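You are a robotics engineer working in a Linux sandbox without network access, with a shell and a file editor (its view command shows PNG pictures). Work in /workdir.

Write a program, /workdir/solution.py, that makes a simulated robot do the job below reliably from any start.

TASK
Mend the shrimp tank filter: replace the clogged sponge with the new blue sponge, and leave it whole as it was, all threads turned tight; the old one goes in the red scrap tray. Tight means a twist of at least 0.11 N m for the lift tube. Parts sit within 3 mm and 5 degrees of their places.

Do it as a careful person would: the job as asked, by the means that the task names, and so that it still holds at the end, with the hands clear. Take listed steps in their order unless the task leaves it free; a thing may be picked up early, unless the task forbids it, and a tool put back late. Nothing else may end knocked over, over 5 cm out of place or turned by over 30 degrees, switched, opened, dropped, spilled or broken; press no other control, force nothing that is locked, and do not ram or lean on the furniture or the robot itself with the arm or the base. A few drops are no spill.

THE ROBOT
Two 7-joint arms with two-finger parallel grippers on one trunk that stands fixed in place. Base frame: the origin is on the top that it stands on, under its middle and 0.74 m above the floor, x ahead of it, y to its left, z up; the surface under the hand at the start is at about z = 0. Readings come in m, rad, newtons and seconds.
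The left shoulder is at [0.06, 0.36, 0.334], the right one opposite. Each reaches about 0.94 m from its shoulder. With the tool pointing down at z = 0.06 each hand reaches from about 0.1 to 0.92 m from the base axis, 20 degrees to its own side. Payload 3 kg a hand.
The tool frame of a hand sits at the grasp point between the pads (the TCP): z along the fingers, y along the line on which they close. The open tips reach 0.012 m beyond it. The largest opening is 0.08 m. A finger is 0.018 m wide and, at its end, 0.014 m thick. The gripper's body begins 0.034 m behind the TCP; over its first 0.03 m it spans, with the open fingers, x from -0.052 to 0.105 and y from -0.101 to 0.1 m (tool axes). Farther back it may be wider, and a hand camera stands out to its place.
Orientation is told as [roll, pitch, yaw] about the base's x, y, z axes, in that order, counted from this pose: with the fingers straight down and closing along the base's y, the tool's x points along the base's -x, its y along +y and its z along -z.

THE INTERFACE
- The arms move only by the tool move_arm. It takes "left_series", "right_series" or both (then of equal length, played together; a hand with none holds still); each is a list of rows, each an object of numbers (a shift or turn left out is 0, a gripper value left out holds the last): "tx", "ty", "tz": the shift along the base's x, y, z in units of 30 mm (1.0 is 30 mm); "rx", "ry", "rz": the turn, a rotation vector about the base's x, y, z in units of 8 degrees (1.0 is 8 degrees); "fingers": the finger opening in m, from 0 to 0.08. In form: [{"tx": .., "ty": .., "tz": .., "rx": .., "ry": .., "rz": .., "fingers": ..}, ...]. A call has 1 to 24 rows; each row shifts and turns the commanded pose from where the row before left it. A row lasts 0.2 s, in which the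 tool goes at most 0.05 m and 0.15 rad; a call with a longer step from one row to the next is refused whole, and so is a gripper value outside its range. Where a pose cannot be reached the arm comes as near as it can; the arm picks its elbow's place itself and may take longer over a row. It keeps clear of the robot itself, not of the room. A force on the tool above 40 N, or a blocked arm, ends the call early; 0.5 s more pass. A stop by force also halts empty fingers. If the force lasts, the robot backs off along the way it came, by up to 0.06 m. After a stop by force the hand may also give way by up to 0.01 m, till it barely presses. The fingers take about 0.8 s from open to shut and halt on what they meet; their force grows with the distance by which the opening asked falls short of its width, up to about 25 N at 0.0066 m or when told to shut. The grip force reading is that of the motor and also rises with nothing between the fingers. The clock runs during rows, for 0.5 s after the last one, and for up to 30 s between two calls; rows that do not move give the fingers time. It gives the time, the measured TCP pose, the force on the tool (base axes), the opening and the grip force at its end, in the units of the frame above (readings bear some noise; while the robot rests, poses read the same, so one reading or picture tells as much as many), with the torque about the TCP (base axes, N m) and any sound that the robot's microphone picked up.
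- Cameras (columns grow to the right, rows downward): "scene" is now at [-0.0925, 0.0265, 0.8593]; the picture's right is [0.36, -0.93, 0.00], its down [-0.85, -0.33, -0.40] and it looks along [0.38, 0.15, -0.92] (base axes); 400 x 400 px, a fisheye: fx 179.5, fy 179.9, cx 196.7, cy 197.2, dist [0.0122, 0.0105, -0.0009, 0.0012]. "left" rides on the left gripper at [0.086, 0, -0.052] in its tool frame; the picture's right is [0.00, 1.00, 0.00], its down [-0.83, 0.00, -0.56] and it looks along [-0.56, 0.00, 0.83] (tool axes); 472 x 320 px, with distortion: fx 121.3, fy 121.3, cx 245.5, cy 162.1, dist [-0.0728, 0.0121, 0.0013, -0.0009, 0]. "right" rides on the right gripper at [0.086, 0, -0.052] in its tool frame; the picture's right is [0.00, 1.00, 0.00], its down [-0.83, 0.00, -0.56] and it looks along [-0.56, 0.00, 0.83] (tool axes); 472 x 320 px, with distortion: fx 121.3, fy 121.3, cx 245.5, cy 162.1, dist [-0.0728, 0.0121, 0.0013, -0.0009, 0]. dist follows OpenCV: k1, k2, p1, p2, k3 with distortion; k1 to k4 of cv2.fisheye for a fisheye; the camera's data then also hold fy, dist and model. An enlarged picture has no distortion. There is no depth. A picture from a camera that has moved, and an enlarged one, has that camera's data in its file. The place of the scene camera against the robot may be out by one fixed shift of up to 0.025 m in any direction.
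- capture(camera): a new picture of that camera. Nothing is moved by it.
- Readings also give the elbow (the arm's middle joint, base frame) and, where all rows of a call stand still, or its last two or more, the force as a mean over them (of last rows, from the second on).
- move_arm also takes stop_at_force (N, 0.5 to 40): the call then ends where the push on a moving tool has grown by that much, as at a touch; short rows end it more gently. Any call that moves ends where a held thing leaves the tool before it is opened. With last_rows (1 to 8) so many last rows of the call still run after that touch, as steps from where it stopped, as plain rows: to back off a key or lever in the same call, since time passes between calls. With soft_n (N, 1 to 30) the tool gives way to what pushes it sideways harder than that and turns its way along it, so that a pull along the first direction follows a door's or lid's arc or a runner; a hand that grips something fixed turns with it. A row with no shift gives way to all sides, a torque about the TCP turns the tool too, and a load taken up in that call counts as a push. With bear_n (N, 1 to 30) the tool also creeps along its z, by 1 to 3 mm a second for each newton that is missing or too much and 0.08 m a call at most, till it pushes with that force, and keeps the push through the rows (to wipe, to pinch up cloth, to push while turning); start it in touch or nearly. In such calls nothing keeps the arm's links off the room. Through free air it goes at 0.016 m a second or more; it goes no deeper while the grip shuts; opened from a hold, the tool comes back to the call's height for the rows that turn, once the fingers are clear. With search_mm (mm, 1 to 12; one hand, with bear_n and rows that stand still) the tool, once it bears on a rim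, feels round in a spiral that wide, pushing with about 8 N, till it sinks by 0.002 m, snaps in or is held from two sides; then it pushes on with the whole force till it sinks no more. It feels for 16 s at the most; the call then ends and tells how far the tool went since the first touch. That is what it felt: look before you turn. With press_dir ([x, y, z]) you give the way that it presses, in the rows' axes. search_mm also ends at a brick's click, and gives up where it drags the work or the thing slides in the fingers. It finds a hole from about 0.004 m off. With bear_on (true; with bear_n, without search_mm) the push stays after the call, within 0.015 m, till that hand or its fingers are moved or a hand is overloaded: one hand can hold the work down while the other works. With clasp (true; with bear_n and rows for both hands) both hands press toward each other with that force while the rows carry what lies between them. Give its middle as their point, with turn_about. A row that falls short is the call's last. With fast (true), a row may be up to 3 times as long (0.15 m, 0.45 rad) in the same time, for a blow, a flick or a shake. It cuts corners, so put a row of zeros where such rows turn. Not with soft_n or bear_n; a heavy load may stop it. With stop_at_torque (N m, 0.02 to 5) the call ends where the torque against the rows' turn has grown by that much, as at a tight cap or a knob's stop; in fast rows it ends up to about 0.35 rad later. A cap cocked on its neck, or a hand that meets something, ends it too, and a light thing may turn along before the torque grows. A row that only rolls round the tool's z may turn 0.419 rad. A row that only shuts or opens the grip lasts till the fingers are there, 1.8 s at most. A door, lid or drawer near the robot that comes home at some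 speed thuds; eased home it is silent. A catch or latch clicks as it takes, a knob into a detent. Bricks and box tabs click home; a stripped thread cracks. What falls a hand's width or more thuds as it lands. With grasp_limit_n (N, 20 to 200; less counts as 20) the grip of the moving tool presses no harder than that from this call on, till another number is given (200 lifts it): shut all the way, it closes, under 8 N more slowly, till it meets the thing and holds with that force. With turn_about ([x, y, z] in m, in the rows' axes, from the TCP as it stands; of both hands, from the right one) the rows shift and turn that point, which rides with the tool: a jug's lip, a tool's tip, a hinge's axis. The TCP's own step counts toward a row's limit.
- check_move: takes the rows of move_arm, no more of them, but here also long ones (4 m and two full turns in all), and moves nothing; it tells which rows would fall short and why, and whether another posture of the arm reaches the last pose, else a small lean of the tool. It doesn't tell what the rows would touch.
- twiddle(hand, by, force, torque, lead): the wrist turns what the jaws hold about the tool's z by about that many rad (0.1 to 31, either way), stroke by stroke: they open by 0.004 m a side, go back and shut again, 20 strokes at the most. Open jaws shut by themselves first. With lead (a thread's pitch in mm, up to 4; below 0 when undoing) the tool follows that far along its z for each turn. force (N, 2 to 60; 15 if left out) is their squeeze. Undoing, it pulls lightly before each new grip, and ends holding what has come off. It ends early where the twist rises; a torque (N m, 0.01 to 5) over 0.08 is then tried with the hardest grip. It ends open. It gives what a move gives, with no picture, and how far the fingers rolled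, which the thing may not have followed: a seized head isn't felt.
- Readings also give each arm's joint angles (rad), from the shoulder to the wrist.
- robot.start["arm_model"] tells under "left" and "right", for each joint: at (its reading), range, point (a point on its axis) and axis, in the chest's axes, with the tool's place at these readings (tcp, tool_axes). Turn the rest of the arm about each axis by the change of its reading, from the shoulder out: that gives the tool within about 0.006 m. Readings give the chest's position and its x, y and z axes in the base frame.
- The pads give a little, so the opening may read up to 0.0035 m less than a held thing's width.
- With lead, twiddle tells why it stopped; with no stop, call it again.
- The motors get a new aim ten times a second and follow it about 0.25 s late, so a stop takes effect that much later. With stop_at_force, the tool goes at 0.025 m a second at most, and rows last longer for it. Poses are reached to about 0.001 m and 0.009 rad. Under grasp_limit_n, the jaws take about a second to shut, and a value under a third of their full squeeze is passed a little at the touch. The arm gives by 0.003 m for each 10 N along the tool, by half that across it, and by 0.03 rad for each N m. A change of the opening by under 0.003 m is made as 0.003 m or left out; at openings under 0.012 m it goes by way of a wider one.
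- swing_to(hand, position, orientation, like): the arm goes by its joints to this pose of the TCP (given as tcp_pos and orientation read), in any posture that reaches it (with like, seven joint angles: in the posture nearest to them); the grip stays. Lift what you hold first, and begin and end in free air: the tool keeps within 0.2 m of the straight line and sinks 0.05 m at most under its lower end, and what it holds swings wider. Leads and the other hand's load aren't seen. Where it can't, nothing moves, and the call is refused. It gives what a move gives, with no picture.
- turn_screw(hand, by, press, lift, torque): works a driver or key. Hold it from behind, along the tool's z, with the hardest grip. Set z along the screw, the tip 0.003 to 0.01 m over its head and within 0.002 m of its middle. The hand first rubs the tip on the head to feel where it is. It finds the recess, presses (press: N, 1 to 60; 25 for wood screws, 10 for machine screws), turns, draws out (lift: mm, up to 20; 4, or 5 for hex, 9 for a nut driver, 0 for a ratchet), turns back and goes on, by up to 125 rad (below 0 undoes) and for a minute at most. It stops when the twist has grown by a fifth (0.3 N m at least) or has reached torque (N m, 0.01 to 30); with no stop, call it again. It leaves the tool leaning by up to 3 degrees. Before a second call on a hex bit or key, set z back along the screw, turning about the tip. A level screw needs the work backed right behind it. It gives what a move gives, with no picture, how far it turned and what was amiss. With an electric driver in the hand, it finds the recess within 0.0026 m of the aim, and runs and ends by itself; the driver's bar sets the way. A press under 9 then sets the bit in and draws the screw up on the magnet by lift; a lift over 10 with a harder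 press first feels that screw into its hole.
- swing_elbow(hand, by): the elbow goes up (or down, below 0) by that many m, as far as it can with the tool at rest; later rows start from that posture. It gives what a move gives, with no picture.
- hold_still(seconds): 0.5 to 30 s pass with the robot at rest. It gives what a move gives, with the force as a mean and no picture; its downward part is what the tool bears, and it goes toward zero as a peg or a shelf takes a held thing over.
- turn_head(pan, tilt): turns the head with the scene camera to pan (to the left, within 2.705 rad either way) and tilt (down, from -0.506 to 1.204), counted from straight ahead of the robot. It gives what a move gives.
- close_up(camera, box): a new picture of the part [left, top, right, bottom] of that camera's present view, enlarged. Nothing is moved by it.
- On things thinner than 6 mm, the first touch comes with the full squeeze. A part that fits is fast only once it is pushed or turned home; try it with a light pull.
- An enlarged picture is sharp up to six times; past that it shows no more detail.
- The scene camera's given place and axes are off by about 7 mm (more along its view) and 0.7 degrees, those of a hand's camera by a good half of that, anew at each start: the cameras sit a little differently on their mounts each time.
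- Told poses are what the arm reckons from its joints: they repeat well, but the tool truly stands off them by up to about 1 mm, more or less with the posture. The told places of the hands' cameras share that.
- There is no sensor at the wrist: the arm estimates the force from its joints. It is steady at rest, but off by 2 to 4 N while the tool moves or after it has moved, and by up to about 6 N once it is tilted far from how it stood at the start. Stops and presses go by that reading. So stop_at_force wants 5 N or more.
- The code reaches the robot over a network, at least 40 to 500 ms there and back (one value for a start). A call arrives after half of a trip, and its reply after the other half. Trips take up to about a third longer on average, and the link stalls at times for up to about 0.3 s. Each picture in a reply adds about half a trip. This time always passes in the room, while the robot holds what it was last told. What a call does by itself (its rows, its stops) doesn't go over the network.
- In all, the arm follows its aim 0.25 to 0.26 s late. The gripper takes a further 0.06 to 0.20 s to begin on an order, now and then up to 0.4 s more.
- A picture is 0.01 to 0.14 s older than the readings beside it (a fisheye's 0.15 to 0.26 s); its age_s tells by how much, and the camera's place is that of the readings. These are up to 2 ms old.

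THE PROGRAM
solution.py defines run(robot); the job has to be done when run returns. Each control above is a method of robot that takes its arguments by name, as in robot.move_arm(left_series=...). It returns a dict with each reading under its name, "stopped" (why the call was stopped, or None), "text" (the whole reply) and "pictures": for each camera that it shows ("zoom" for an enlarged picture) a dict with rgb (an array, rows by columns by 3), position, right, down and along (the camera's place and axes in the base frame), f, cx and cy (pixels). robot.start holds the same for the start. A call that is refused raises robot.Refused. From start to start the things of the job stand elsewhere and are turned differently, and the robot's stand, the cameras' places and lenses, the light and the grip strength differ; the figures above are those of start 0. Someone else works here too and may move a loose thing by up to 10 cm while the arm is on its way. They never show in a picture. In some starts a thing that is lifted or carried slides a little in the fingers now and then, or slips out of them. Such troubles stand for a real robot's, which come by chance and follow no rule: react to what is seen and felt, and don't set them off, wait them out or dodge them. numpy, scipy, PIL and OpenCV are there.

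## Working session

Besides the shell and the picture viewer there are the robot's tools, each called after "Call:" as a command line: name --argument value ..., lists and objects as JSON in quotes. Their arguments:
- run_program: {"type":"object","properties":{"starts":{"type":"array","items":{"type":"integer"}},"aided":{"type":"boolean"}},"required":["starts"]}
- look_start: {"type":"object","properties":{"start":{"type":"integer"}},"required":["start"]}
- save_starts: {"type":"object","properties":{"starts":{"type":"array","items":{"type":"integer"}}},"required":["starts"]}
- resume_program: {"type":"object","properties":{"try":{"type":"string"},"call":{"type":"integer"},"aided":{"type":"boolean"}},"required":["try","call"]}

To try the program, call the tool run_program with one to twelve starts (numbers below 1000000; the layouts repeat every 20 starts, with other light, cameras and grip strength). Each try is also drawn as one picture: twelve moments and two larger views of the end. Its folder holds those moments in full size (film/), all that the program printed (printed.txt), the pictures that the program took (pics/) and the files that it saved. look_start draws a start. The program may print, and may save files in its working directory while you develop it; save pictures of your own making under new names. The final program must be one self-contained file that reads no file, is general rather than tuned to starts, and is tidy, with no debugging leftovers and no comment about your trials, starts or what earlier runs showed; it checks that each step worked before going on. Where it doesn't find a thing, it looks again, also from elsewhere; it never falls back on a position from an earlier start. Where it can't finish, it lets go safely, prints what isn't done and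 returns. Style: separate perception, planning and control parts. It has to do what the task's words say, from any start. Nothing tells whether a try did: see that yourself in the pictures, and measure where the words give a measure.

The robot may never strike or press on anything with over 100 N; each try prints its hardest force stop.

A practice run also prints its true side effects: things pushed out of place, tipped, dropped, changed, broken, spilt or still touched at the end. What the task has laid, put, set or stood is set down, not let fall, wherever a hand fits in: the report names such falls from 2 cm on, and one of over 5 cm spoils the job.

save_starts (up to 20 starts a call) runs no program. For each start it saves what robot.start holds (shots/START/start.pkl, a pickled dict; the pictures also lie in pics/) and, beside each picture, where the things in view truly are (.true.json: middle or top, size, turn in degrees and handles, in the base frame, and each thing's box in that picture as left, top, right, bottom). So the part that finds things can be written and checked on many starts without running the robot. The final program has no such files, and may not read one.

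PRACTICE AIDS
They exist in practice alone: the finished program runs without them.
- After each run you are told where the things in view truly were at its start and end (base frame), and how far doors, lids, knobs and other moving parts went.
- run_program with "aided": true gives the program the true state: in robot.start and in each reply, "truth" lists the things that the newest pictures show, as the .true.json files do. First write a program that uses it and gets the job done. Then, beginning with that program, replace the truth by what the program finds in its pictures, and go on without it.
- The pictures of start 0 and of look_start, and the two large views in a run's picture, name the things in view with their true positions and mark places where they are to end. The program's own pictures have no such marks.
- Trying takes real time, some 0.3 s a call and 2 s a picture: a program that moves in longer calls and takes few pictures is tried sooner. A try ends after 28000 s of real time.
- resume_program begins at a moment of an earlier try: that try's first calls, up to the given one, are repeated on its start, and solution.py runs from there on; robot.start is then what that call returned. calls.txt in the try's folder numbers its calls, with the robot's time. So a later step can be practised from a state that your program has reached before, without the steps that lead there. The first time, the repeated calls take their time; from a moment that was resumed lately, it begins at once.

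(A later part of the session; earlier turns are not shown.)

Call:
run_program --starts '[55,57,58,59,60,61,62,63]' --aided true

```text
start 55: the program ran to its end; ended at 821 s after 553 calls; force stops 0; side effects: none; picture: runs/027_start55/film.png
truly, at the start (base frame, m): sponge filter foot middle [0.371, 0.3, 0.068], turned -90.0 degrees; filter stone basket middle [0.371, 0.3, 0.032], turned -90.0 degrees; blue sponge middle [0.233, 0.159, 0.018], turned 28.0 degrees; white sponge middle [0.371, 0.3, 0.093], turned -90.0 degrees; filter top plate middle [0.371, 0.3, 0.114], turned -90.0 degrees; lift tube middle [0.371, 0.3, 0.157], turned -90.0 degrees; clogged sponge middle [0.371, 0.3, 0.062], turned -90.0 degrees; filter scrap top [0.516, 0.166, 0.004], turned -26.0 degrees; sponge filter leaflet middle [0.475, 0.505, 0.133], turned -46.0 degrees; red scrap tray middle [0.516, 0.166, 0.015], turned -26.0 degrees
truly, at the end (base frame, m): sponge filter foot middle [0.369, 0.296, 0.068], turned -90.0 degrees; filter stone basket middle [0.369, 0.296, 0.032], turned -90.0 degrees; blue sponge middle [0.369, 0.296, 0.062], turned -101.0 degrees; white sponge middle [0.368, 0.296, 0.093], turned -101.0 degrees; filter top plate middle [0.369, 0.297, 0.114], turned -155.0 degrees; lift tube middle [0.369, 0.296, 0.157], turned -152.0 degrees; clogged sponge middle [0.534, 0.153, 0.022], turned -124.0 degrees; filter scrap top [0.516, 0.166, 0.004], turned -26.0 degrees; red scrap tray middle [0.516, 0.166, 0.015], turned -26.0 degrees
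undone [] | park@150:the top plate has slipped from the h | scrap@240:the clogged sponge has slipped from

start 57: the program ran to its end; ended at 579 s after 513 calls; force stops 0; side effects: none; picture: runs/027_start57/film.png
truly, at the start (base frame, m): sponge filter foot middle [0.272, 0.189, 0.068], turned 13.0 degrees; filter stone basket middle [0.272, 0.189, 0.032], turned 13.0 degrees; blue sponge middle [0.327, -0.006, 0.018], turned 128.0 degrees; white sponge middle [0.272, 0.189, 0.093], turned 13.0 degrees; filter top plate middle [0.272, 0.189, 0.114], turned 13.0 degrees; lift tube middle [0.272, 0.189, 0.157], turned 13.0 degrees; clogged sponge middle [0.272, 0.189, 0.062], turned 13.0 degrees; filter scrap top [0.541, 0.192, 0.004], turned 40.0 degrees; sponge filter leaflet middle [0.393, 0.463, 0.133], turned -44.0 degrees; red scrap tray middle [0.541, 0.192, 0.015], turned 40.0 degrees
truly, at the end (base frame, m): sponge filter foot middle [0.271, 0.183, 0.068], turned 16.0 degrees; filter stone basket middle [0.271, 0.183, 0.032], turned 16.0 degrees; blue sponge middle [0.271, 0.182, 0.062], turned 18.0 degrees; white sponge middle [0.272, 0.182, 0.093], turned 17.0 degrees; filter top plate middle [0.271, 0.182, 0.114], turned -117.0 degrees; lift tube middle [0.271, 0.183, 0.157], turned -62.0 degrees; clogged sponge middle [0.542, 0.187, 0.022], turned -5.0 degrees; filter scrap top [0.539, 0.196, 0.004], turned 39.0 degrees; red scrap tray middle [0.539, 0.196, 0.015], turned 39.0 degrees; sponge filter leaflet middle [0.393, 0.463, 0.133], turned -44.0 degrees
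undone [] | park@142:the top plate has slipped from the h | scrap@220:the clogged sponge has slipped from

start 58: the program ran to its end; ended at 692 s after 602 calls; force stops 0; side effects: none; picture: runs/027_start58/film.png
truly, at the start (base frame, m): sponge filter foot middle [0.228, 0.222, 0.068], turned -20.0 degrees; filter stone basket middle [0.228, 0.222, 0.032], turned -20.0 degrees; blue sponge middle [0.419, 0.076, 0.018], turned 13.0 degrees; white sponge middle [0.228, 0.222, 0.093], turned -20.0 degrees; filter top plate middle [0.228, 0.222, 0.114], turned -20.0 degrees; lift tube middle [0.228, 0.222, 0.157], turned -20.0 degrees; clogged sponge middle [0.228, 0.222, 0.062], turned -20.0 degrees; filter scrap top [0.452, -0.106, 0.004], turned -30.0 degrees; sponge filter leaflet middle [0.476, 0.36, 0.133], turned -41.0 degrees; red scrap tray middle [0.452, -0.106, 0.015], turned -30.0 degrees; water test box middle [0.212, 0.721, 0.05], turned -50.0 degrees
truly, at the end (base frame, m): sponge filter foot middle [0.23, 0.208, 0.068], turned -30.0 degrees; filter stone basket middle [0.23, 0.208, 0.032], turned -30.0 degrees; blue sponge middle [0.23, 0.208, 0.062], turned -103.0 degrees; white sponge middle [0.23, 0.209, 0.093], turned -55.0 degrees; filter top plate middle [0.231, 0.209, 0.114], turned -171.0 degrees; lift tube middle [0.23, 0.208, 0.157], turned -87.0 degrees; clogged sponge middle [0.443, -0.116, 0.022], turned -66.0 degrees; filter scrap top [0.452, -0.106, 0.004], turned -31.0 degrees; sponge filter leaflet middle [0.476, 0.36, 0.133], turned -41.0 degrees; red scrap tray middle [0.452, -0.106, 0.015], turned -31.0 degrees
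undone [] | mount@237:the blue sponge has slipped from th | mount@361:the top plate has slipped from the  | mount@399:the top plate is not in its place | mount@546:the filter is not where it was

start 59: the program ran to its end; ended at 783 s after 607 calls; force stops 0; side effects: none; picture: runs/027_start59/film.png
truly, at the start (base frame, m): sponge filter foot middle [0.199, 0.239, 0.068], turned -56.0 degrees; filter stone basket middle [0.199, 0.239, 0.032], turned -56.0 degrees; blue sponge middle [0.273, 0.007, 0.018], turned 40.0 degrees; white sponge middle [0.199, 0.239, 0.093], turned -56.0 degrees; filter top plate middle [0.199, 0.239, 0.114], turned -56.0 degrees; lift tube middle [0.199, 0.239, 0.157], turned -56.0 degrees; clogged sponge middle [0.199, 0.239, 0.062], turned -56.0 degrees; filter scrap top [0.467, 0.011, 0.004], turned 38.0 degrees; sponge filter leaflet middle [0.36, 0.368, 0.133], turned -46.0 degrees; red scrap tray middle [0.467, 0.011, 0.015], turned 38.0 degrees; water test box middle [0.142, 0.721, 0.05], turned -50.0 degrees
truly, at the end (base frame, m): sponge filter foot middle [0.199, 0.236, 0.068], turned -55.0 degrees; filter stone basket middle [0.199, 0.236, 0.032], turned -55.0 degrees; blue sponge middle [0.199, 0.236, 0.062], turned 17.0 degrees; white sponge middle [0.199, 0.236, 0.093], turned -122.0 degrees; filter top plate middle [0.2, 0.237, 0.114], turned -27.0 degrees; lift tube middle [0.199, 0.236, 0.157], turned 116.0 degrees; clogged sponge middle [0.459, 0.017, 0.022], turned -67.0 degrees; filter scrap top [0.467, 0.011, 0.004], turned 38.0 degrees; sponge filter leaflet middle [0.36, 0.368, 0.133], turned -46.0 degrees; red scrap tray middle [0.467, 0.011, 0.015], turned 38.0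 degrees
undone [] | park@120:the lift tube has slipped from the h | mount@281:the white sponge has slipped from t

start 60: the program ran to its end; ended at 629 s after 565 calls; force stops 0; side effects: none; picture: runs/027_start60/film.png
truly, at the start (base frame, m): sponge filter foot middle [0.201, 0.237, 0.068], turned 25.0 degrees; filter stone basket middle [0.201, 0.237, 0.032], turned 25.0 degrees; blue sponge middle [0.133, 0.1, 0.018], turned 23.0 degrees; white sponge middle [0.201, 0.237, 0.093], turned 25.0 degrees; filter top plate middle [0.201, 0.237, 0.114], turned 25.0 degrees; lift tube middle [0.201, 0.237, 0.157], turned 25.0 degrees; clogged sponge middle [0.201, 0.237, 0.062], turned 25.0 degrees; filter scrap top [0.315, 0.014, 0.004], turned -9.0 degrees; sponge filter leaflet middle [0.329, 0.453, 0.133], turned -43.0 degrees; red scrap tray middle [0.315, 0.014, 0.015], turned -9.0 degrees
truly, at the end (base frame, m): sponge filter foot middle [0.2, 0.233, 0.068], turned 23.0 degrees; filter stone basket middle [0.2, 0.233, 0.032], turned 23.0 degrees; blue sponge middle [0.201, 0.233, 0.062], turned 21.0 degrees; white sponge middle [0.201, 0.233, 0.093], turned 21.0 degrees; filter top plate middle [0.2, 0.233, 0.114], turned 13.0 degrees; lift tube middle [0.2, 0.233, 0.157], turned 71.0 degrees; clogged sponge middle [0.318, 0.012, 0.022], turned 144.0 degrees; filter scrap top [0.315, 0.014, 0.004], turned -9.0 degrees; red scrap tray middle [0.315, 0.014, 0.015], turned -9.0 degrees; sponge filter leaflet middle [0.329, 0.453, 0.133], turned -43.0 degrees
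undone [] | mount@322:the top plate has slipped from the  | take@341:the top plate is not where it was | mount@404:the lift tube has slipped from the

start 61: the program ran to its end; ended at 365 s after 332 calls; force stops 0; side effects: none; picture: runs/027_start61/film.png
truly, at the start (base frame, m): sponge filter foot middle [0.251, 0.137, 0.068], turned -27.0 degrees; filter stone basket middle [0.251, 0.137, 0.032], turned -27.0 degrees; blue sponge middle [0.431, 0.164, 0.018], turned 122.0 degrees; white sponge middle [0.251, 0.137, 0.093], turned -27.0 degrees; filter top plate middle [0.251, 0.137, 0.114], turned -27.0 degrees; lift tube middle [0.251, 0.137, 0.157], turned -27.0 degrees; clogged sponge middle [0.251, 0.137, 0.062], turned -27.0 degrees; filter scrap top [0.411, -0.089, 0.004], turned -163.0 degrees; sponge filter leaflet middle [0.489, 0.331, 0.133], turned -47.0 degrees; red scrap tray middle [0.411, -0.089, 0.015], turned -163.0 degrees
truly, at the end (base frame, m): sponge filter foot middle [0.25, 0.136, 0.068], turned -27.0 degrees; filter stone basket middle [0.25, 0.136, 0.032], turned -27.0 degrees; blue sponge middle [0.188, 0.019, 0.018], turned -113.0 degrees; white sponge middle [0.509, 0.015, 0.013], turned -9.0 degrees; filter top plate middle [0.385, 0.045, 0.008], turned -54.0 degrees; lift tube middle [0.25, -0.031, 0.035], turned -167.0 degrees; clogged sponge middle [0.404, -0.091, 0.022], turned -62.0 degrees; filter scrap top [0.411, -0.089, 0.004], turned -163.0 degrees; red scrap tray middle [0.411, -0.089, 0.015], turned -163.0 degrees; sponge filter leaflet middle [0.489, 0.331, 0.133], turned -47.0 degrees
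undone ['the blue sponge is not in its place', 'the white sponge is not in its place', 'the top plate is not in its place', 'the lift tube is not in its place', 'the lift tube is not tightened over the new sponge'] | park@172:the white sponge has slipped from th | mount@276:the blue sponge has slipped from th | search@282:the arm fell short | search@288:the arm fell short | search@294:the arm fell short | search@300:the arm fell short | search@306:the arm fell short | search@312:the arm fell short | search@318:the arm fell short | search@324:the arm fell short

start 62: the program ran to its end; ended at 730 s after 590 calls; force stops 0; side effects: none; picture: runs/027_start62/film.png
truly, at the start (base frame, m): sponge filter foot middle [0.234, 0.142, 0.068], turned -55.0 degrees; filter stone basket middle [0.234, 0.142, 0.032], turned -55.0 degrees; blue sponge middle [0.373, 0.008, 0.018], turned 37.0 degrees; white sponge middle [0.234, 0.142, 0.093], turned -55.0 degrees; filter top plate middle [0.234, 0.142, 0.114], turned -55.0 degrees; lift tube middle [0.234, 0.142, 0.157], turned -55.0 degrees; clogged sponge middle [0.234, 0.142, 0.062], turned -55.0 degrees; filter scrap top [0.517, -0.101, 0.004], turned -53.0 degrees; sponge filter leaflet middle [0.458, 0.272, 0.133], turned -38.0 degrees; red scrap tray middle [0.517, -0.101, 0.015], turned -53.0 degrees
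truly, at the end (base frame, m): sponge filter foot middle [0.23, 0.139, 0.068], turned -54.0 degrees; filter stone basket middle [0.231, 0.138, 0.032], turned -54.0 degrees; blue sponge middle [0.231, 0.138, 0.062], turned -91.0 degrees; white sponge middle [0.231, 0.138, 0.093], turned -44.0 degrees; filter top plate middle [0.231, 0.139, 0.114], turned -179.0 degrees; lift tube middle [0.23, 0.139, 0.157], turned -173.0 degrees; clogged sponge middle [0.516, -0.115, 0.022], turned -94.0 degrees; filter scrap top [0.517, -0.101, 0.004], turned -53.0 degrees; sponge filter leaflet middle [0.458, 0.272, 0.133], turned -38.0 degrees; red scrap tray middle [0.517, -0.101, 0.015], turned -53.0 degrees
undone [] | park@111:the lift tube has slipped from the h | take@166:the white sponge has slipped from th | mount@354:the top plate has slipped from the  | take@371:the top plate is not where it was

start 63: the program ran to its end; ended at 651 s after 542 calls; force stops 0; side effects: none; picture: runs/027_start63/film.png
truly, at the start (base frame, m): sponge filter foot middle [0.347, 0.301, 0.068], turned -76.0 degrees; filter stone basket middle [0.347, 0.301, 0.032], turned -76.0 degrees; blue sponge middle [0.194, 0.241, 0.018], turned -136.0 degrees; white sponge middle [0.347, 0.301, 0.093], turned -76.0 degrees; filter top plate middle [0.347, 0.301, 0.114], turned -76.0 degrees; lift tube middle [0.347, 0.301, 0.157], turned -76.0 degrees; clogged sponge middle [0.347, 0.301, 0.062], turned -76.0 degrees; filter scrap top [0.364, 0.056, 0.004], turned 11.0 degrees; sponge filter leaflet middle [0.441, 0.498, 0.133], turned -45.0 degrees; red scrap tray middle [0.364, 0.056, 0.015], turned 11.0 degrees
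truly, at the end (base frame, m): sponge filter foot middle [0.346, 0.3, 0.068], turned -76.0 degrees; filter stone basket middle [0.346, 0.3, 0.032], turned -76.0 degrees; blue sponge middle [0.346, 0.3, 0.062], turned -146.0 degrees; white sponge middle [0.346, 0.3, 0.093], turned -145.0 degrees; filter top plate middle [0.347, 0.299, 0.114], turned 175.0 degrees; lift tube middle [0.346, 0.3, 0.157], turned -27.0 degrees; clogged sponge middle [0.366, 0.044, 0.022], turned -111.0 degrees; filter scrap top [0.364, 0.056, 0.004], turned 11.0 degrees; red scrap tray middle [0.364, 0.056, 0.015], turned 11.0 degrees
undone [] | park@144:the top plate has slipped from the h | scrap@223:the clogged sponge has slipped from
```

```bash
cd /workdir; for s in 55 57 58 59 60 62 63; do echo "#### $s"; grep -E '==|!!' runs/027_start$s/trace.txt | sed -E 's/^ *([0-9]+) +[0-9.]+ +(== )?/\1:/; s/Setback//; s/ sponge//; s/ +$//' | grep -vE 'back_off|survey|calibrate' | cut -c1-110 | tr '\n' '|'; echo; done; sed -n '/^ 270/,/^ 295/p' runs/027_start61/trace.txt | cut -c1-160
```

```text
#### 55
44:unscrew|110:park lift tube|124:take top plate|139:park top plate|149:DROP top plate tilted at [312.7 199.  110. ] r 0.117 [[0.301, 0.208, 0.008] y-104 t0]|150:!! ('the top plate has slipped from the hand')|152:search|157:take white|183:park white|195:take clogged|229:scrap clogged|239:DROP clogged tilted at [314.   98.6  69.8] r 0.208 [[0.312, 0.072, 0.028] y-92 t90]|240:!! ('the clogged has slipped from the hand')|242:search|246:take clogged|246:drag_clear|264:search|268:take clogged|283:scrap clogged|295:take blue|318:mount blue|342:take white|360:mount white|384:take top plate|400:mount top plate|421:take lift tube|438:mount lift tube|548:inspect|
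#### 57
44:unscrew|104:park lift tube|118:take top plate|131:park top plate|141:DROP top plate tilted at [338.7 120.1  70.6] r 0.096 [[0.332, 0.121, 0.008] y4 t0]|142:!! ('the top plate has slipped from the hand')|144:search|149:take white|173:park white|185:take clogged|205:scrap clogged|219:DROP clogged tilted at [199.1 104.   70. ] r 0.111 [[0.216, 0.105, 0.028] y93 t90]|220:!! ('the clogged has slipped from the hand')|222:search|226:take clogged|245:scrap clogged|258:take blue|275:mount blue|300:take white|316:mount white|339:take top plate|355:mount top plate|375:take lift tube|389:mount lift tube|508:inspect|
#### 58
44:unscrew|106:park lift tube|120:take top plate|134:park top plate|146:take white|163:park white|175:take clogged|197:scrap clogged|210:take blue|225:mount blue|236:DROP blue tilted at [235.7 135.5 109.5] r 0.087 [[0.238, 0.135, 0.105] y22 t75]|237:!! ('the blue has slipped from the hand')|239:search|248:take blue|266:mount blue|293:take white|310:mount white|334:take top plate|349:mount top plate|360:DROP top plate tilted at [270.9 134.2  69.3] r 0.099 [[0.26, 0.14, 0.008] y-37 t0]|361:!! ('the top plate has slipped from the hand')|363:search|368:take top plate|382:mount top plate|399:!! ('the top plate is not in its place')|401:search|423:take lift tube|438:mount lift tube|546:!! ('the filter is not where it was')|548:search|552:tighten|597:inspect|
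#### 59
49:unscrew|109:park lift tube|119:DROP lift tube tilted at [144.6 151.1 109.7] r 0.104 [[0.036, 0.154, 0.014] y-41 t96]|120:!! ('the lift tube has slipped from the hand')|122:search|126:take top plate|138:park top plate|150:take white|168:park white|180:take clogged|200:scrap clogged|212:take blue|228:mount blue|253:take white|267:mount white|280:DROP white tilted at [222.9 137.7 130.8] r 0.106 [[0.182, 0.13, 0.013] y-158 t180]|281:!! ('the white has slipped from the hand')|283:search|295:take white|309:mount white|334:take top plate|348:mount top plate|367:take lift tube|376:drag_clear|415:search|419:take lift tube|419:drag_clear|436:search|440:take lift tube|453:park lift tube|467:take lift tube|484:mount lift tube|601:inspect|
#### 60
44:unscrew|103:park lift tube|117:take top plate|131:park top plate|144:take white|169:park white|180:take clogged|206:scrap clogged|218:take blue|233:mount blue|259:take white|272:mount white|297:take top plate|310:mount top plate|321:DROP top plate tilted at [152.3 152.  109.1] r 0.096 [[0.14, 0.147, 0.008] y59 t0]|322:!! ('the top plate has slipped from the hand')|324:search|329:take upturned|341:!! ('the top plate is not where it was')|343:search|348:take top plate|361:mount top plate|379:take lift tube|392:mount lift tube|403:DROP lift tube tilted at [264.8 186.9 110. ] r 0.081 [[0.379, 0.132, 0.014] y64 t96]|404:!! ('the lift tube has slipped from the hand')|406:search|410:take lift tube|424:park lift tube|437:take lift tube|455:mount lift tube|560:inspect|
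#### 62
44:unscrew|100:park lift tube|110:DROP lift tube stem at [224.3 161.7 202. ] r 0.023 [[0.158, 0.23, 0.014] y-122 t96]|111:!! ('the lift tube has slipped from the hand')|113:search|117:take top plate|129:park top plate|141:take white|166:!! ('the white has slipped from the hand')|168:search|172:take white|201:park white|213:take clogged|239:scrap clogged|252:take blue|268:mount blue|291:take white|306:mount white|329:take top plate|343:mount top plate|353:DROP top plate tilted at [204.5  45.3  69.5] r 0.099 [[0.194, 0.054, 0.008] y-77 t0]|354:!! ('the top plate has slipped from the hand')|356:search|361:take upturned|371:!! ('the top plate is not where it was')|373:search|378:take top plate|392:mount top plate|413:take lift tube|413:drag_clear|438:search|442:take lift tube|457:park lift tube|468:take lift tube|482:mount lift tube|586:inspect|
#### 63
44:unscrew|107:park lift tube|121:take top plate|134:park top plate|143:DROP top plate tilted at [405.4 123.7  70. ] r 0.186 [[0.388, 0.16, 0.008] y-83 t0]|144:!! ('the top plate has slipped from the hand')|146:search|151:take white|177:park white|189:take clogged|214:scrap clogged|222:DROP clogged stem at [344.  281.7 185.2] r 0.018 [[0.313, 0.199, 0.028] y-16 t90]|223:!! ('the clogged has slipped from the hand')|225:search|235:take clogged|235:drag_clear|254:search|258:take clogged|274:scrap clogged|287:take blue|304:mount blue|328:take white|353:mount white|379:take top plate|395:mount top plate|413:take lift tube|427:mount lift tube|537:inspect|
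```

```bash
cd /workdir && awk '$1>=262 && $1<=296' runs/027_start61/trace.txt | cut -c1-170; echo; awk '$1>=380 && $1<=425' runs/027_start58/trace.txt | cut -c1-170;  echo; awk '$1>=438' runs/027_start58/trace.txt | cut -c1-150 | grep -v match_filter
```

```text
 263  300.7   fit_held 0.91 lean 0.8 
 263  300.7  check_hold blue sponge d[-0.4  0.  -0.3] tilt 45.1 op 0.0464 f1.7 err [-0.7 -0.4  0.2] tilt 0/0
 264  300.7   fit_held 0.91 lean 0.8 
 264  300.7  check_hold blue sponge d[-0.5  0.  -0.3] tilt 45.1 op 0.0464 f1.7 err [-0.8 -0.3  0.2] tilt 0/0
 264  300.7 == mount blue sponge
 274  317.9  JAW [{'fingers': 0.046}] 0.0461 0.0 
 275  317.9  == DROP blue sponge tilted at [246.9  22.6 129.3] r 0.113 [[0.188, 0.019, 0.018] y-113 t180]
 276  317.9   fit_held 0.11 lean 74.1 
 276  317.9   fit_held 0.21 lean 60.1 {'wide': True}
 276  317.9  !! Setback('the blue sponge has slipped from the hand')
 276  317.9 PRINT Setback: the blue sponge has slipped from the hand.
 276  317.9 == back_off 
 278  320.2 == search 
 282  324.2  !! Setback('the arm fell short')
 282  324.2 PRINT Setback: the arm fell short.
 282  324.2 == back_off 
 284  326.0 == search 
 288  329.3  !! Setback('the arm fell short')
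 288  329.3 PRINT Setback: the arm fell short.
 288  329.3 == back_off 
 290  330.9 == search 
 294  334.1  !! Setback('the arm fell short')
 294  334.1 PRINT Setback: the arm fell short.
 294  334.1 == back_off 
 296  335.8 == search 

 380  430.1   fit_held 0.89 lean 0.5 
 380  430.1  check_hold top plate d[0.5 0.  0.6] tilt 0.1 op 0.0287 f29.4 err [-0.2 -0.1  0.7] tilt 0/1
 382  431.1   fit_held 0.90 lean 0.2 
 382  431.1  check_hold top plate d[0.4 0.  0.3] tilt 0.1 op 0.0287 f29.9 err [-0.1  0.2  0.7] tilt 0/0
 382  431.1 == mount top plate
 387  438.5   fit_held 0.83 lean 0.1 
 387  438.5  check_hold top plate d[1.  0.  0.6] tilt 0.1 op 0.0287 f28.8 err [-0.6 -0.1  0.5] tilt 0/0
 389  438.5   match_filter score 0.79
 389  438.5  check_filter ferr [-0.1  1. ] y-19
 392  440.0   fit_held 0.82 lean 0.1 
 392  440.0  check_hold top plate d[0.9 0.  0.9] tilt 0.1 op 0.0287 f28.9 err [-1.4 -0.1  0.6] tilt 0/0
 394  445.2  feel_down [0. 0. 0.]
 396  448.6  STOP move_arm {'stop_at_force': 6} stopped in row 9 (right hand): the force on the tool changed by as muc [0.2293, 0.2223, 0.1242] [1.5, 1.3, -0.3]
 399  451.7   match_on_stem top plate score 0.76 z 0.1062 err [-0.6  0.8  0.2] tilt 0/0
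 399  451.7   match_on_stem top plate score 0.45 z 0.1139 err [-4.4  2.9  7.9] tilt 0/0
 399  451.7   match_on_stem top plate score 0.04 z 0.1307 err [-0.6  3.4 24.7] tilt 0/0
 399  451.7   match_on_stem upturned score 0.79 z 0.0943 err [ -0.7   0.9 -11.7] tilt 0/0
 399  451.7   match_on_stem upturned score 0.08 z 0.1161 err [-4.1  3.8 10.1] tilt 0/0
 399  451.7   match_on_stem upturned score 0.03 z 0.1312 err [-1.3 -1.1 25.2] tilt 0/0
 399  451.7  !! Setback('the top plate is not in its place')
 399  451.7 PRINT Setback: the top plate is not in its place.
 399  451.7 == back_off 
 401  455.3 == search 
 405  456.1   match_part top plate score 0.37 err [-37.9  36.3 -86.1] tilt 92/0
 406  456.1   match_part upturned score 0.39 err [-41.2  29.4 -90.9] tilt 57/0
 407  456.1   match_on_stem top plate score 0.82 z 0.1061 err [-0.7  0.8  0.1] tilt 0/0
 407  456.1   match_on_stem top plate score 0.82 z 0.1064 err [-0.8  0.8  0.4] tilt 0/0
 407  456.1   match_on_stem top plate score 0.33 z 0.1266 err [-4.6  3.1 20.6] tilt 0/0
 407  456.1   match_on_stem upturned score 0.83 z 0.0943 err [ -0.8   0.8 -11.7] tilt 0/0
 407  456.1   match_on_stem upturned score 0.31 z 0.1145 err [-3.5  1.5  8.5] tilt 0/0
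 407  456.1   match_on_stem upturned score 0.11 z 0.1286 err [-2.3 -1.3 22.6] tilt 0/0
 411  459.0   match_part top plate score 0.35 err [-33.   55.1 -86.5] tilt 93/0
 412  459.0   match_part upturned score 0.44 err [-36.1  52.9 -86.1] tilt 93/0
 413  459.0   match_part top plate score 0.67 err [-215.4 -334.   -86.1] tilt 88/0
 414  459.0   match_part upturned score 0.51 err [-209.4 -341.1  -90.7] tilt 60/0
 415  459.0   match_on_stem top plate score 0.78 z 0.1061 err [-0.5  0.6  0.1] tilt 0/0
 415  459.0   match_on_stem top plate score 0.74 z 0.1103 err [-1.7  0.9  4.3] tilt 0/0
 415  459.0   match_on_stem top plate score 0.16 z 0.1275 err [-3.3  2.5 21.5] tilt 0/0
 415  459.0   match_on_stem upturned score 0.82 z 0.0943 err [ -0.5   0.6 -11.7] tilt 0/0
 415  459.0   match_on_stem upturned score 0.18 z 0.1153 err [-3.1  1.4  9.3] tilt 0/0
 415  459.0   match_on_stem upturned score 0.10 z 0.1270 err [-3.5 -1.5 21. ] tilt 0/0
 419  465.5   match_on_stem top plate score 0.79 z 0.1058 err [-0.4  0.4 -0.2] tilt 0/0
 419  465.5   match_on_stem top plate score 0.73 z 0.1107 err [-0.9 -1.1  4.7] tilt 0/0
 419  465.5   match_on_stem top plate score 0.17 z 0.1253 err [ 0.1 -0.6 19.3] tilt 0/0
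 419  465.5   match_on_stem upturned score 0.82 z 0.0940 err [ -0.4   0.3 -12. ] tilt 0/0
 419  465.5   match_on_stem upturned score 0.17 z 0.1237 err [-0.8  2.7 17.7] tilt 0/0
 419  465.5   match_on_stem upturned score 0.15 z 0.1271 err [-1.7  1.3 21.1] tilt 0/0
 423  469.7   match_on_stem top plate score 0.85 z 0.1060 err [0.  0.4 0. ] tilt 0/0
 423  469.7   match_on_stem top plate score 0.48 z 0.1177 err [ 2.4  0.4 11.7] tilt 0/0
 423  469.7   match_on_stem top plate score 0.19 z 0.1262 err [ 1.6 -0.2 20.2] tilt 0/0
 423  469.7   match_on_stem upturned score 0.84 z 0.0943 err [  0.2   0.4 -11.7] tilt 0/0
 423  469.7   match_on_stem upturned score 0.20 z 0.1239 err [-1.9  2.6 17.9] tilt 0/0
 423  469.7   match_on_stem upturned score 0.17 z 0.1264 err [-0.9  2.1 20.4] tilt 0/0
 423  469.7 == take lift tube 

 438  486.7   fit_held 0.87 lean 0.2 
 438  486.7  check_hold lift tube d[-0.4  0.   1. ] tilt -0.1 op 0.0211 f29.2 err [-0.6  0.   0.3] tilt 0/0
 438  486.7 == mount lift tube
 446  501.4   fit_held 0.88 lean 0.2 
 446  501.4  check_hold lift tube d[-0.7  0.   0.7] tilt -0.1 op 0.0211 f29.1 err [-0.8 -0.5  0.2] tilt 0/0
 448  501.4  check_filter ferr [0.5 0.8] y-19
 451  502.9   fit_held 0.88 lean 0.2 
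 451  502.9  check_hold lift tube d[-0.3  0.   1. ] tilt -0.1 op 0.0211 f28.9 err [-0.1  0.5  0.4] tilt 0/0
 453  506.1  feel_down [0. 0. 0.]
 459  519.1    twist False slid 0.2 head 174 z 0.1763 F 4.2 T 0.02
 459  519.1   screw_on False
 461  520.4    check_filter ferr [-0.3 -0.5] y-19
 461  520.4    match_on_stem lift tube score 0.82 z 0.1291 err [-0.6 -0.4  0.1] tilt 0/0
 461  520.4   measure_tube rise 0.0071 [[0.229, 0.223, 0.164] y-138 t0]
 464  524.6    check_filter ferr [-0.9 -0.2] y-19
 464  524.6    match_on_stem lift tube score 0.84 z 0.1295 err [-0.9 -0.1  0.5] tilt 0/0
 464  524.6   measure_tube rise 0.0075 [[0.229, 0.223, 0.164] y-138 t0]
 473  540.5    twist False slid 0.8 head 174 z 0.1747 F 0.3 T -0.01
 473  540.5   screw_on False
 475  541.5    check_filter ferr [-0.8  0.1] y-19
 475  541.5    match_on_stem lift tube score 0.80 z 0.1273 err [-0.6  0.1  0.3] tilt 0/0
 475  541.5   measure_tube rise 0.0053 [[0.229, 0.223, 0.162] y-17 t0]
 478  545.9    check_filter ferr [-0.8  0.4] y-19
 478  545.9    match_on_stem lift tube score 0.83 z 0.1272 err [-0.9  0.2  0.2] tilt 0/0
 478  545.9   measure_tube rise 0.0052 [[0.229, 0.223, 0.162] y-17 t0]
 483  557.8    twist False slid 0.8 head 174 z 0.1723 F -0.1 T 0.0
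 483  557.8   screw_on False
 485  558.8    check_filter ferr [-0.7  0.1] y-19
 485  558.8    match_on_stem lift tube score 0.81 z 0.1252 err [-0.7  0.1  0.2] tilt 0/0
 485  558.8   measure_tube rise 0.0032 [[0.229, 0.223, 0.16] y103 t0]
 488  563.2    check_filter ferr [-0.7  0.3] y-19
 488  563.2    match_on_stem lift tube score 0.83 z 0.1254 err [-0.7  0.4  0.4] tilt 0/0
 488  563.2   measure_tube rise 0.0034 [[0.229, 0.223, 0.16] y103 t0]
 494  576.4    twist False slid 0.6 head 174 z 0.1707 F 0.5 T 0.12
 494  576.4   screw_on False
 496  577.4    check_filter ferr [-1.   0.3] y-19
 496  577.4    match_on_stem lift tube score 0.82 z 0.1231 err [-0.7  0.2  0.1] tilt 0/0
 496  577.4   measure_tube rise 0.0011 [[0.229, 0.223, 0.158] y-136 t0]
 499  581.8    check_filter ferr [-0.6  0.4] y-19
 499  581.8    match_on_stem lift tube score 0.83 z 0.1233 err [-0.6  0.5  0.3] tilt 0/0
 499  581.8   measure_tube rise 0.0013 [[0.229, 0.223, 0.158] y-136 t0]
 503  587.0    twist False slid 0.4 head 374 z 0.1703 F -2.8 T -0.09
 506  592.0    twist False slid 0.2 head 334 z 0.1698 F 0.0 T -0.11
 508  594.1     STOP move_arm {'stop_at_torque': 0.25} stopped in row 3 (right hand): the torque grew by the amount asked; th [0.2283, 0.2231, 0.1697]
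 508  594.1    twist True slid 0.0 head 327 z 0.1697 F 0.5 T 0.02
 511  597.6    twist False slid 0.1 head 307 z 0.1694 F -0.6 T 0.04
 514  601.2    twist False slid 0.3 head 267 z 0.1688 F 0.5 T 0.14
 517  604.8    twist False slid 0.2 head 227 z 0.1683 F 2.5 T -0.02
 519  608.4     STOP move_arm {'stop_at_torque': 0.25} stopped in row 6 (right hand): the torque grew by the amount asked; th [0.2286, 0.2233, 0.1678]
 519  608.4    twist True slid 0.2 head 187 z 0.1678 F 0.1 T 0.25
 522  611.8    twist False slid 0.0 head 167 z 0.1676 F 4.1 T 0.13
 522  611.8   screw_on False
 524  612.8    check_filter ferr [-0.6  0.1] y-19
 524  612.8    match_on_stem lift tube score 0.83 z 0.1222 err [-0.9  0.1  0.2] tilt 0/0
 524  612.8   measure_tube rise 0.0002 [[0.229, 0.223, 0.157] y-24 t0]
 527  617.3    check_filter ferr [-0.7  0.3] y-19
 527  617.3    match_on_stem lift tube score 0.82 z 0.1223 err [-0.7  0.3  0.3] tilt 0/0
 527  617.3   measure_tube rise 0.0003 [[0.229, 0.223, 0.157] y-24 t0]
 531  622.8    twist False slid 0.5 head 374 z 0.1688 F -0.1 T -0.02
 533  625.2     STOP move_arm {'stop_at_torque': 0.25} stopped in row 5 (right hand): the torque grew by the amount asked; th [0.2278, 0.2222, 0.1673]
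 533  625.2    twist True slid 1.3 head 355 z 0.1673 F -2.0 T 0.21
 536  629.3    twist False slid 0.7 head 335 z 0.1664 F -2.2 T 0.05
 539  633.4    twist False slid 0.9 head 295 z 0.1652 F -1.2 T -0.05
 541  635.6     STOP move_arm {'stop_at_torque': 0.25} stopped in row 4 (right hand): the torque grew by the amount asked; th [0.2308, 0.2225, 0.1629]
 541  635.6    twist True slid 2.2 head 283 z 0.1629 F 2.4 T 0.13
 544  639.1    twist False slid 3.4 head 263 z 0.1593 F -1.2 T 0.14
 544  639.1   screw_on True
 546  640.8  !! Setback('the filter is not where it was')
 546  640.8 PRINT Setback: the filter is not where it was.
 546  640.8 == back_off 
 548  644.4 == search 
 552  645.5 == tighten 
 570  654.1   check_filter ferr [-0.7  0.3] y-31
 570  654.1   match_on_stem lift tube score 0.89 z 0.1218 err [-0.9  0.4 -0.2] tilt 0/0
 570  654.1  measure_tube rise -0.0002 [[0.232, 0.21, 0.157] y-88 t0]
 575  659.6   check_filter ferr [-0.5  0.4] y-31
 575  659.6   match_on_stem lift tube score 0.84 z 0.1223 err [-0.8  0.3  0.3] tilt 0/0
 575  659.6  measure_tube rise 0.0003 [[0.232, 0.21, 0.157] y-88 t0]
 578  663.6    STOP move_arm {'stop_at_torque': 0.25} stopped in row 2 (right hand): the torque grew by the amount asked; th [0.2315, 0.2094, 0.1671] 
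 578  663.6   twist True slid 1.2 head 411 z 0.1671 F -0.8 T 0.13
 581  667.3   twist False slid 1.7 head 391 z 0.1652 F -1.1 T -0.02
 581  667.3  screw_on True
 583  668.5   check_filter ferr [-0.3  0.6] y-30
 583  668.5   match_on_stem lift tube score 0.81 z 0.1221 err [-0.8  0.4  0.1] tilt 0/0
 583  668.5  measure_tube rise 0.0001 [[0.231, 0.209, 0.157] y-87 t0]
 586  670.3   check_filter ferr [-0.5  0.7] y-30
 586  670.3   match_on_stem lift tube score 0.84 z 0.1223 err [-0.6  0.6  0.3] tilt 0/0
 586  670.3  measure_tube rise 0.0003 [[0.231, 0.209, 0.157] y-87 t0]
 591  676.3    STOP move_arm {'stop_at_torque': 0.25} stopped in row 5 (right hand): the torque grew by the amount asked; th [0.2303, 0.2094, 0.1661] 
 591  676.3   twist True slid 3.4 head 392 z 0.1661 F 4.7 T 0.03
 594  679.7   twist False slid 3.0 head 372 z 0.1629 F 2.6 T 0.22
 594  679.7  screw_on True
 596  680.7   check_filter ferr [0.4 0.7] y-30
 596  680.7   match_on_stem lift tube score 0.86 z 0.1222 err [-0.2  0.5  0.2] tilt 0/0
 596  680.7  measure_tube rise 0.0002 [[0.23, 0.208, 0.157] y-87 t0]
 597  682.9 == inspect 
 602  691.3  check_filter ferr [0.  0.6] y-30
 602  691.3 PRINT The filter is mended and the clogged sponge is in the scrap tray.
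```

```bash
cd /workdir && awk '$1>=324 && $1<=358' runs/027_start60/trace.txt | cut -c1-120 | grep match_part; echo; awk '$1>=356 && $1<=388' runs/027_start62/trace.txt | cut -c1-120 | grep match_part; echo; awk '$1>=367 && $1<=455' runs/027_start59/trace.txt | cut -c1-130;  echo; awk '$1>=413 && $1<=440' runs/027_start62/trace.txt | cut -c1-130; echo; awk '$1>=225 && $1<=274' runs/027_start63/trace.txt | cut -c1-130
```

```text
 328  350.6   match_part top plate score 0.92 err [-0.1 -0.3  0. ] tilt 0/0
 329  350.6   match_part upturned score 0.92 err [-0.3 -0.2 -0. ] tilt 0/0
 334  354.8  match_part upturned score 0.57 err [-6.9 -2.1 -4.1] tilt 4/0
 341  361.6  match_part upturned score 0.36 err [-4.  -3.6  6.5] tilt 36/0
 347  367.4   match_part top plate score 0.94 err [-0.6  0.   0. ] tilt 0/0
 348  367.4   match_part upturned score 0.78 err [-3.5 -0.7  0. ] tilt 0/0
 353  371.5  match_part top plate score 0.83 err [-0.7 -0.4  0. ] tilt 0/0
 357  375.7  match_part top plate score 0.78 err [-0.5 -0.3  0. ] tilt 0/0

 360  422.6   match_part top plate score 0.87 err [ 0.2 -0.2  0. ] tilt 0/0
 361  422.6   match_part upturned score 0.93 err [ 0.1  0.1 -0. ] tilt 0/0
 366  429.3  match_part upturned score 0.57 err [-1.5 -5.5 -4.3] tilt 5/0
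 371  435.6  match_part upturned score 0.35 err [-1.7 -4.4  7.2] tilt 37/0
 377  442.1   match_part top plate score 0.95 err [-0.3  0.2 -0. ] tilt 0/0
 378  442.1   match_part upturned score 0.80 err [-3.2 -2.8 -0. ] tilt 0/0
 383  447.6  match_part top plate score 0.83 err [-0.3  0.1  0. ] tilt 0/0
 388  453.5  match_part top plate score 0.75 err [0.1 0.1 0. ] tilt 0/0

 367  457.4   match_on_stem top plate score 0.78 z 0.1062 err [-0.1  0.7  0.2] tilt 0/0
 367  457.4   match_on_stem top plate score 0.29 z 0.1157 err [-0.9  0.9  9.7] tilt 0/0
 367  457.4   match_on_stem top plate score -0.05 z 0.1331 err [ 2.7  2.1 27.1] tilt 0/0
 367  457.4   match_on_stem upturned score 0.42 z 0.1029 err [-2.3  1.2 -3.1] tilt 0/0
 367  457.4   match_on_stem upturned score -0.04 z 0.1164 err [-1.8 -1.9 10.4] tilt 0/0
 367  457.4   match_on_stem upturned score -0.04 z 0.1347 err [ 1.4 -0.4 28.7] tilt 0/0
 367  457.4 == take lift tube 
 376  457.4  approach None
 376  457.4  == drag_clear
 398  476.8   approach rel 86 tilt 30 at [ 35.8 155.7  17.9]
 401  478.1   match_part lift tube score 0.76 err [0.2 1.  0.7] tilt 96/96
 405  483.9   match_part lift tube score 0.76 err [0.2 0.9 0.3] tilt 95/96
 412  497.1   approach rel 70 tilt 30 at [290.  104.9  17.4]
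 415  502.8 == search 
 419  505.5   match_part lift tube score 0.74 err [-0.1  1.3  1.2] tilt 95/96
 419  505.5 == take lift tube 
 419  505.5  approach None
 419  505.5  == drag_clear
 421  510.9   approach rel 76 tilt 15 at [300.9 117.3  16.9]
 424  511.8   match_part lift tube score 0.76 err [ 0.9 -0.6 -2.4] tilt 103/96
 428  517.6   match_part lift tube score 0.76 err [-0.5  0.7  0.7] tilt 96/96
 433  524.4   approach rel 90 tilt 15 at [290. 105.  17.]
 434  526.7   STOP move_arm {'stop_at_force': 6} stopped in row 1 (right hand): the force on the tool changed by as muc [0.2903, 0
 436  530.4 == search 
 440  533.2   match_part lift tube score 0.75 err [-0.3  1.2  0.7] tilt 96/96
 440  533.2 == take lift tube 
 442  538.2  approach rel 90 tilt -20 at [279.  114.7  17.4]
 443  539.4  JAW [{'fingers': 0.05}] 0.0497 0.1 
 445  539.4  match_part lift tube score 0.85 err [-0.3  0.6 -0.3] tilt 96/96
 449  545.2  match_part lift tube score 0.76 err [-0.6  0.4  0.2] tilt 96/96
 452  549.1   fit_held 0.79 lean 95.8 
 452  549.1  check_hold lift tube d[-45.5   0.   33.3] tilt 75.8 op 0.0200 f24.2 err [-0.5  0.3  0.3] tilt 96/96
 453  549.1   fit_held 0.79 lean 95.8 
 453  549.1  check_hold lift tube d[-45.6   0.   33.7] tilt 75.8 op 0.0200 f24.2 err [-0.5  0.4  0.7] tilt 96/96
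 453  549.1 == park lift tube

 413  480.9   match_on_stem top plate score 0.83 z 0.1064 err [-0.5 -0.3  0.4] tilt 0/0
 413  480.9   match_on_stem top plate score 0.37 z 0.1145 err [-2.6  1.   8.5] tilt 0/0
 413  480.9   match_on_stem top plate score 0.03 z 0.1313 err [ 1.2  1.9 25.3] tilt 0/0
 413  480.9   match_on_stem upturned score 0.40 z 0.1050 err [-3.8  1.8 -1. ] tilt 0/0
 413  480.9   match_on_stem upturned score 0.09 z 0.1157 err [-2.2 -2.7  9.7] tilt 0/0
 413  480.9   match_on_stem upturned score 0.04 z 0.1321 err [ 1.  -1.  26.1] tilt 0/0
 413  480.9 == take lift tube 
 413  480.9  approach None
 413  480.9  == drag_clear
 421  490.1   approach rel 197 tilt 0 at [157.1 231.1  15. ]
 424  491.3   match_part lift tube score 0.86 err [-0.4 -0.5  0.5] tilt 96/96
 428  496.7   match_part lift tube score 0.81 err [-0.5 -0.2  0.7] tilt 96/96
 435  515.1   approach rel 90 tilt 0 at [310.  -0.  17.]
 438  520.5 == search 

 225  254.6 == search 
 229  255.6   match_part clogged sponge score 0.79 err [ 0.7 -0.9 -0.9] tilt 92/90
 230  255.6   match_part clogged sponge score 0.65 err [ 90.5 -83.8 -10. ] tilt 0/90
 231  255.6   match_on_stem clogged sponge score 0.49 z 0.0391 err [ 33.2 101.2  29.1] tilt 0/90
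 231  255.6   match_on_stem clogged sponge score 0.31 z 0.1148 err [ 33.8  98.6 104.8] tilt 0/90
 231  255.6   match_on_stem clogged sponge score 0.21 z 0.1264 err [ 30.8  98.5 116.4] tilt 0/90
 235  259.7   match_part clogged sponge score 0.85 err [ 0.9 -1.4 -3.5] tilt 92/90
 235  259.7 == take clogged sponge 
 235  259.7  approach None
 235  259.7  == drag_clear
 238  268.0   approach rel 40 tilt 0 at [313.9 197.6  24.5]
 241  269.2   match_part clogged sponge score 0.75 err [-0.1  0.2 -0.3] tilt 89/90
 245  274.2   match_part clogged sponge score 0.73 err [ 0.4 -0.1 -0.3] tilt 90/90
 251  284.4   approach rel 120 tilt 0 at [505.   45.   24.6]
 252  286.5   STOP move_arm {'stop_at_force': 6} stopped in row 1 (right hand): the force on the tool changed by as muc [0.5047, 0
 254  289.8 == search 
 258  292.4   match_part clogged sponge score 0.77 err [-0.1 -0.2 -0.9] tilt 89/90
 258  292.4 == take clogged sponge 
 260  298.6  approach rel 269 tilt -33 at [509.4  39.5  27. ]
 263  299.4  match_part clogged sponge score 0.72 err [ 0.   0.4 -0.4] tilt 90/90
 268  305.2  match_part clogged sponge score 0.72 err [ 0.   0.3 -0. ] tilt 90/90
 269  307.0  JAW [{'fingers': 0.046}] 0.044 5.0 stopped
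 270  308.4  JAW None 0.0456 1.0 
 272  309.6   fit_held 0.76 lean 90.0 
 272  309.6  check_hold clogged sponge d[-8.9  0.  -3. ] tilt 56.8 op 0.0467 f2.6 err [ 0.4 -0.2  0.8] tilt 90/90
 274  310.6   fit_held 0.77 lean 90.0 
 274  310.6  check_hold clogged sponge d[-9.2  0.  -3.2] tilt 56.8 op 0.0467 f2.6 err [ 0.6 -0.3  0.6] tilt 90/90
 274  310.6 == scrap clogged sponge
```

```bash
cd /workdir && for s in 55 57 58 59 60 61 62 63; do echo -n "$s: "; grep -E 'JAW|== (take|mount) [wcb]' runs/027_start$s/trace.txt | sed -E "s/^ *[0-9]+ +[0-9.]+ +//; s/JAW \[\{'fingers': 0.0([0-9]{2,3})[0-9]*\}\] 0.0/\1>/; s/JAW None 0.0/..>/; s/ stopped/S/; s/ sponge//; s/ +$//" | tr '\n' '|' | cut -c1-1100; echo; done
```

```text
55: JAW [{'fingers': 0.05}] 0.05 0.1|JAW [{'fingers': 0.05}] 0.0498 0.0|JAW [{'fingers': 0.05}] 0.05 0.2|== take white|506>491 34.6S|..>49 34.4|508>5 2.8S|..>5 3.1|46>441 2.6S|..>459 2.1|== take clogged|506>491 33.6S|..>49 33.2|508>491 32.9S|..>492 33.6|51>491 32.9S|..>492 33.6|511>496 6.2S|..>496 6.3|513>495 5.9S|..>507 4.4|46>442 4.8S|..>455 3.0|46>455 0.0|== take clogged|== take clogged|46>449 2.9S|..>45 3.8|== take blue|46>441 2.2S|..>451 2.1|== mount blue|506>507 1.9|== take white|46>462 2.2S|..>461 1.7|== mount white|506>505 1.3|JAW [{'fingers': 0.05}] 0.0498 0.1|

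57: JAW [{'fingers': 0.05}] 0.05 0.0|JAW [{'fingers': 0.05}] 0.0497 0.0|JAW [{'fingers': 0.05}] 0.0498 0.0|== take white|506>515 1.5|504>514 2.2|502>514 2.6|JAW [{'fingers': 0.05}] 0.0504 2.5|46>463 1.6|== take clogged|506>512 1.6|46>466 4.4|46>46 0.1|== take clogged|46>474 3.9|== take blue|46>47 3.1|== mount blue|506>51 0.3|== take white|46>473 3.2|== mount white|506>502 22.7|JAW [{'fingers': 0.05}] 0.05 0.1|

58: JAW [{'fingers': 0.05}] 0.05 0.0|JAW [{'fingers': 0.05}] 0.05 0.0|== take white|506>51 1.7S|..>507 1.0|46>466 2.4|== take clogged|506>496 25.2S|..>496 25.7|508>512 1.3|46>461 3.1|== take blue|46>467 2.0|== mount blue|46>461 0.1|== take blue|46>473 3.8|== mount blue|506>51 1.4|== take white|46>467 2.2|== mount white|506>51 0.9|JAW [{'fingers': 0.05}] 0.0503 0.0|JAW [{'fingers': 0.05}] 0.0498 0.1|

59: JAW [{'fingers': 0.05}] 0.0499 0.0|JAW [{'fingers': 0.05}] 0.0502 0.0|== take white|506>507 2.4S|..>507 2.1|46>398 7.9S|..>463 1.2|== take clogged|506>507 1.3|46>46 3.9|== take blue|46>471 2.9|== mount blue|506>499 20.9|== take white|46>468 2.2|== mount white|46>455 0.0|== take white|46>468 3.3|== mount white|506>51 0.8|JAW [{'fingers': 0.05}] 0.0497 0.1|JAW [{'fingers': 0.05}] 0.0502 0.1|JAW [{'fingers': 0.05}] 0.0502 0.1|

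60: JAW [{'fingers': 0.05}] 0.0502 0.1|JAW [{'fingers': 0.05}] 0.0502 0.0|== take white|506>49 26.8S|..>49 26.8|508>49 26.1S|..>49 25.1|51>513 1.3|46>41 2.1S|..>464 1.5|== take clogged|506>494 27.1S|..>49 27.2|508>498 7.1S|..>494 7.3|51>509 0.8|46>46 3.2S|..>46 3.2|== take blue|46>467 2.4|== mount blue|506>505 1.6|== take white|46>467 1.7|== mount white|506>509 1.3|JAW [{'fingers': 0.05}] 0.0505 0.1|JAW [{'fingers': 0.05}] 0.0505 0.1|JAW [{'fingers': 0.05}] 0.0505 0.0|JAW [{'fingers': 0.05}] 0.0505 0.1|JAW [{'fingers': 0.05}] 0.0502 0.1|JAW [{'fingers': 0.05}] 0.0502 0.1|

61: JAW [{'fingers': 0.05}] 0.05 0.1|JAW [{'fingers': 0.05}] 0.05 0.1|== take white|506>497 2.2S|..>497 1.8|508>511 1.5|46>443 4.1S|..>468 1.9|== take white|506>497 2.7S|..>493 2.1|508>511 1.6|46>436 2.3S|..>454 1.8|== take clogged|506>508 0.5S|..>508 0.5|46>443 3.9S|..>454 3.4|== take blue|46>468 2.7|== mount blue|46>461 0.0|

62: JAW [{'fingers': 0.05}] 0.05 0.2|JAW [{'fingers': 0.05}] 0.0499 0.0|== take white|506>509 7.1S|..>506 6.0|506>499 6.9S|..>499 6.5|508>5 1.0S|..>5 1.2|46>452 2.9S|..>464 3.0|== take white|506>491 3.2S|..>491 3.3|508>491 2.0S|..>491 1.9|51>493 1.8S|..>497 1.9|511>511 2.1|46>461 5.6S|..>454 2.4|== take clogged|506>502 11.8S|..>5 11.6|508>502 7.2S|..>502 7.6|51>504 3.6S|..>504 3.5|46>446 2.8S|..>446 3.7|== take blue|46>464 2.2|== mount blue|506>506 1.3|== take white|46>461 2.2|== mount white|506>506 4.5|JAW [{'fingers': 0.05}] 0.0499 0.0|JAW [{'fingers': 0.05}] 0.05 0.0|JAW [{'fingers': 0.05}] 0.05 0.0|JAW [{'fingers': 0.05}] 0.05 0.0|

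63: JAW [{'fingers': 0.05}] 0.05 0.0|JAW [{'fingers': 0.05}] 0.05 0.0|JAW [{'fingers': 0.05}] 0.05 0.0|== take white|506>497 5.6S|..>497 5.1|508>513 1.5|46>389 7.6S|..>462 0.7|== take clogged|506>497 3.3S|..>497 3.2|508>513 1.1|46>446 4.1S|..>443 3.3|46>459 0.1|== take clogged|== take clogged|46>44 5.0S|..>456 1.0|== take blue|46>467 2.5|== mount blue|506>508 1.5|== take white|46>462 1.9|== mount white|506>505 0.7|JAW [{'fingers': 0.05}] 0.0497 0.1|
```

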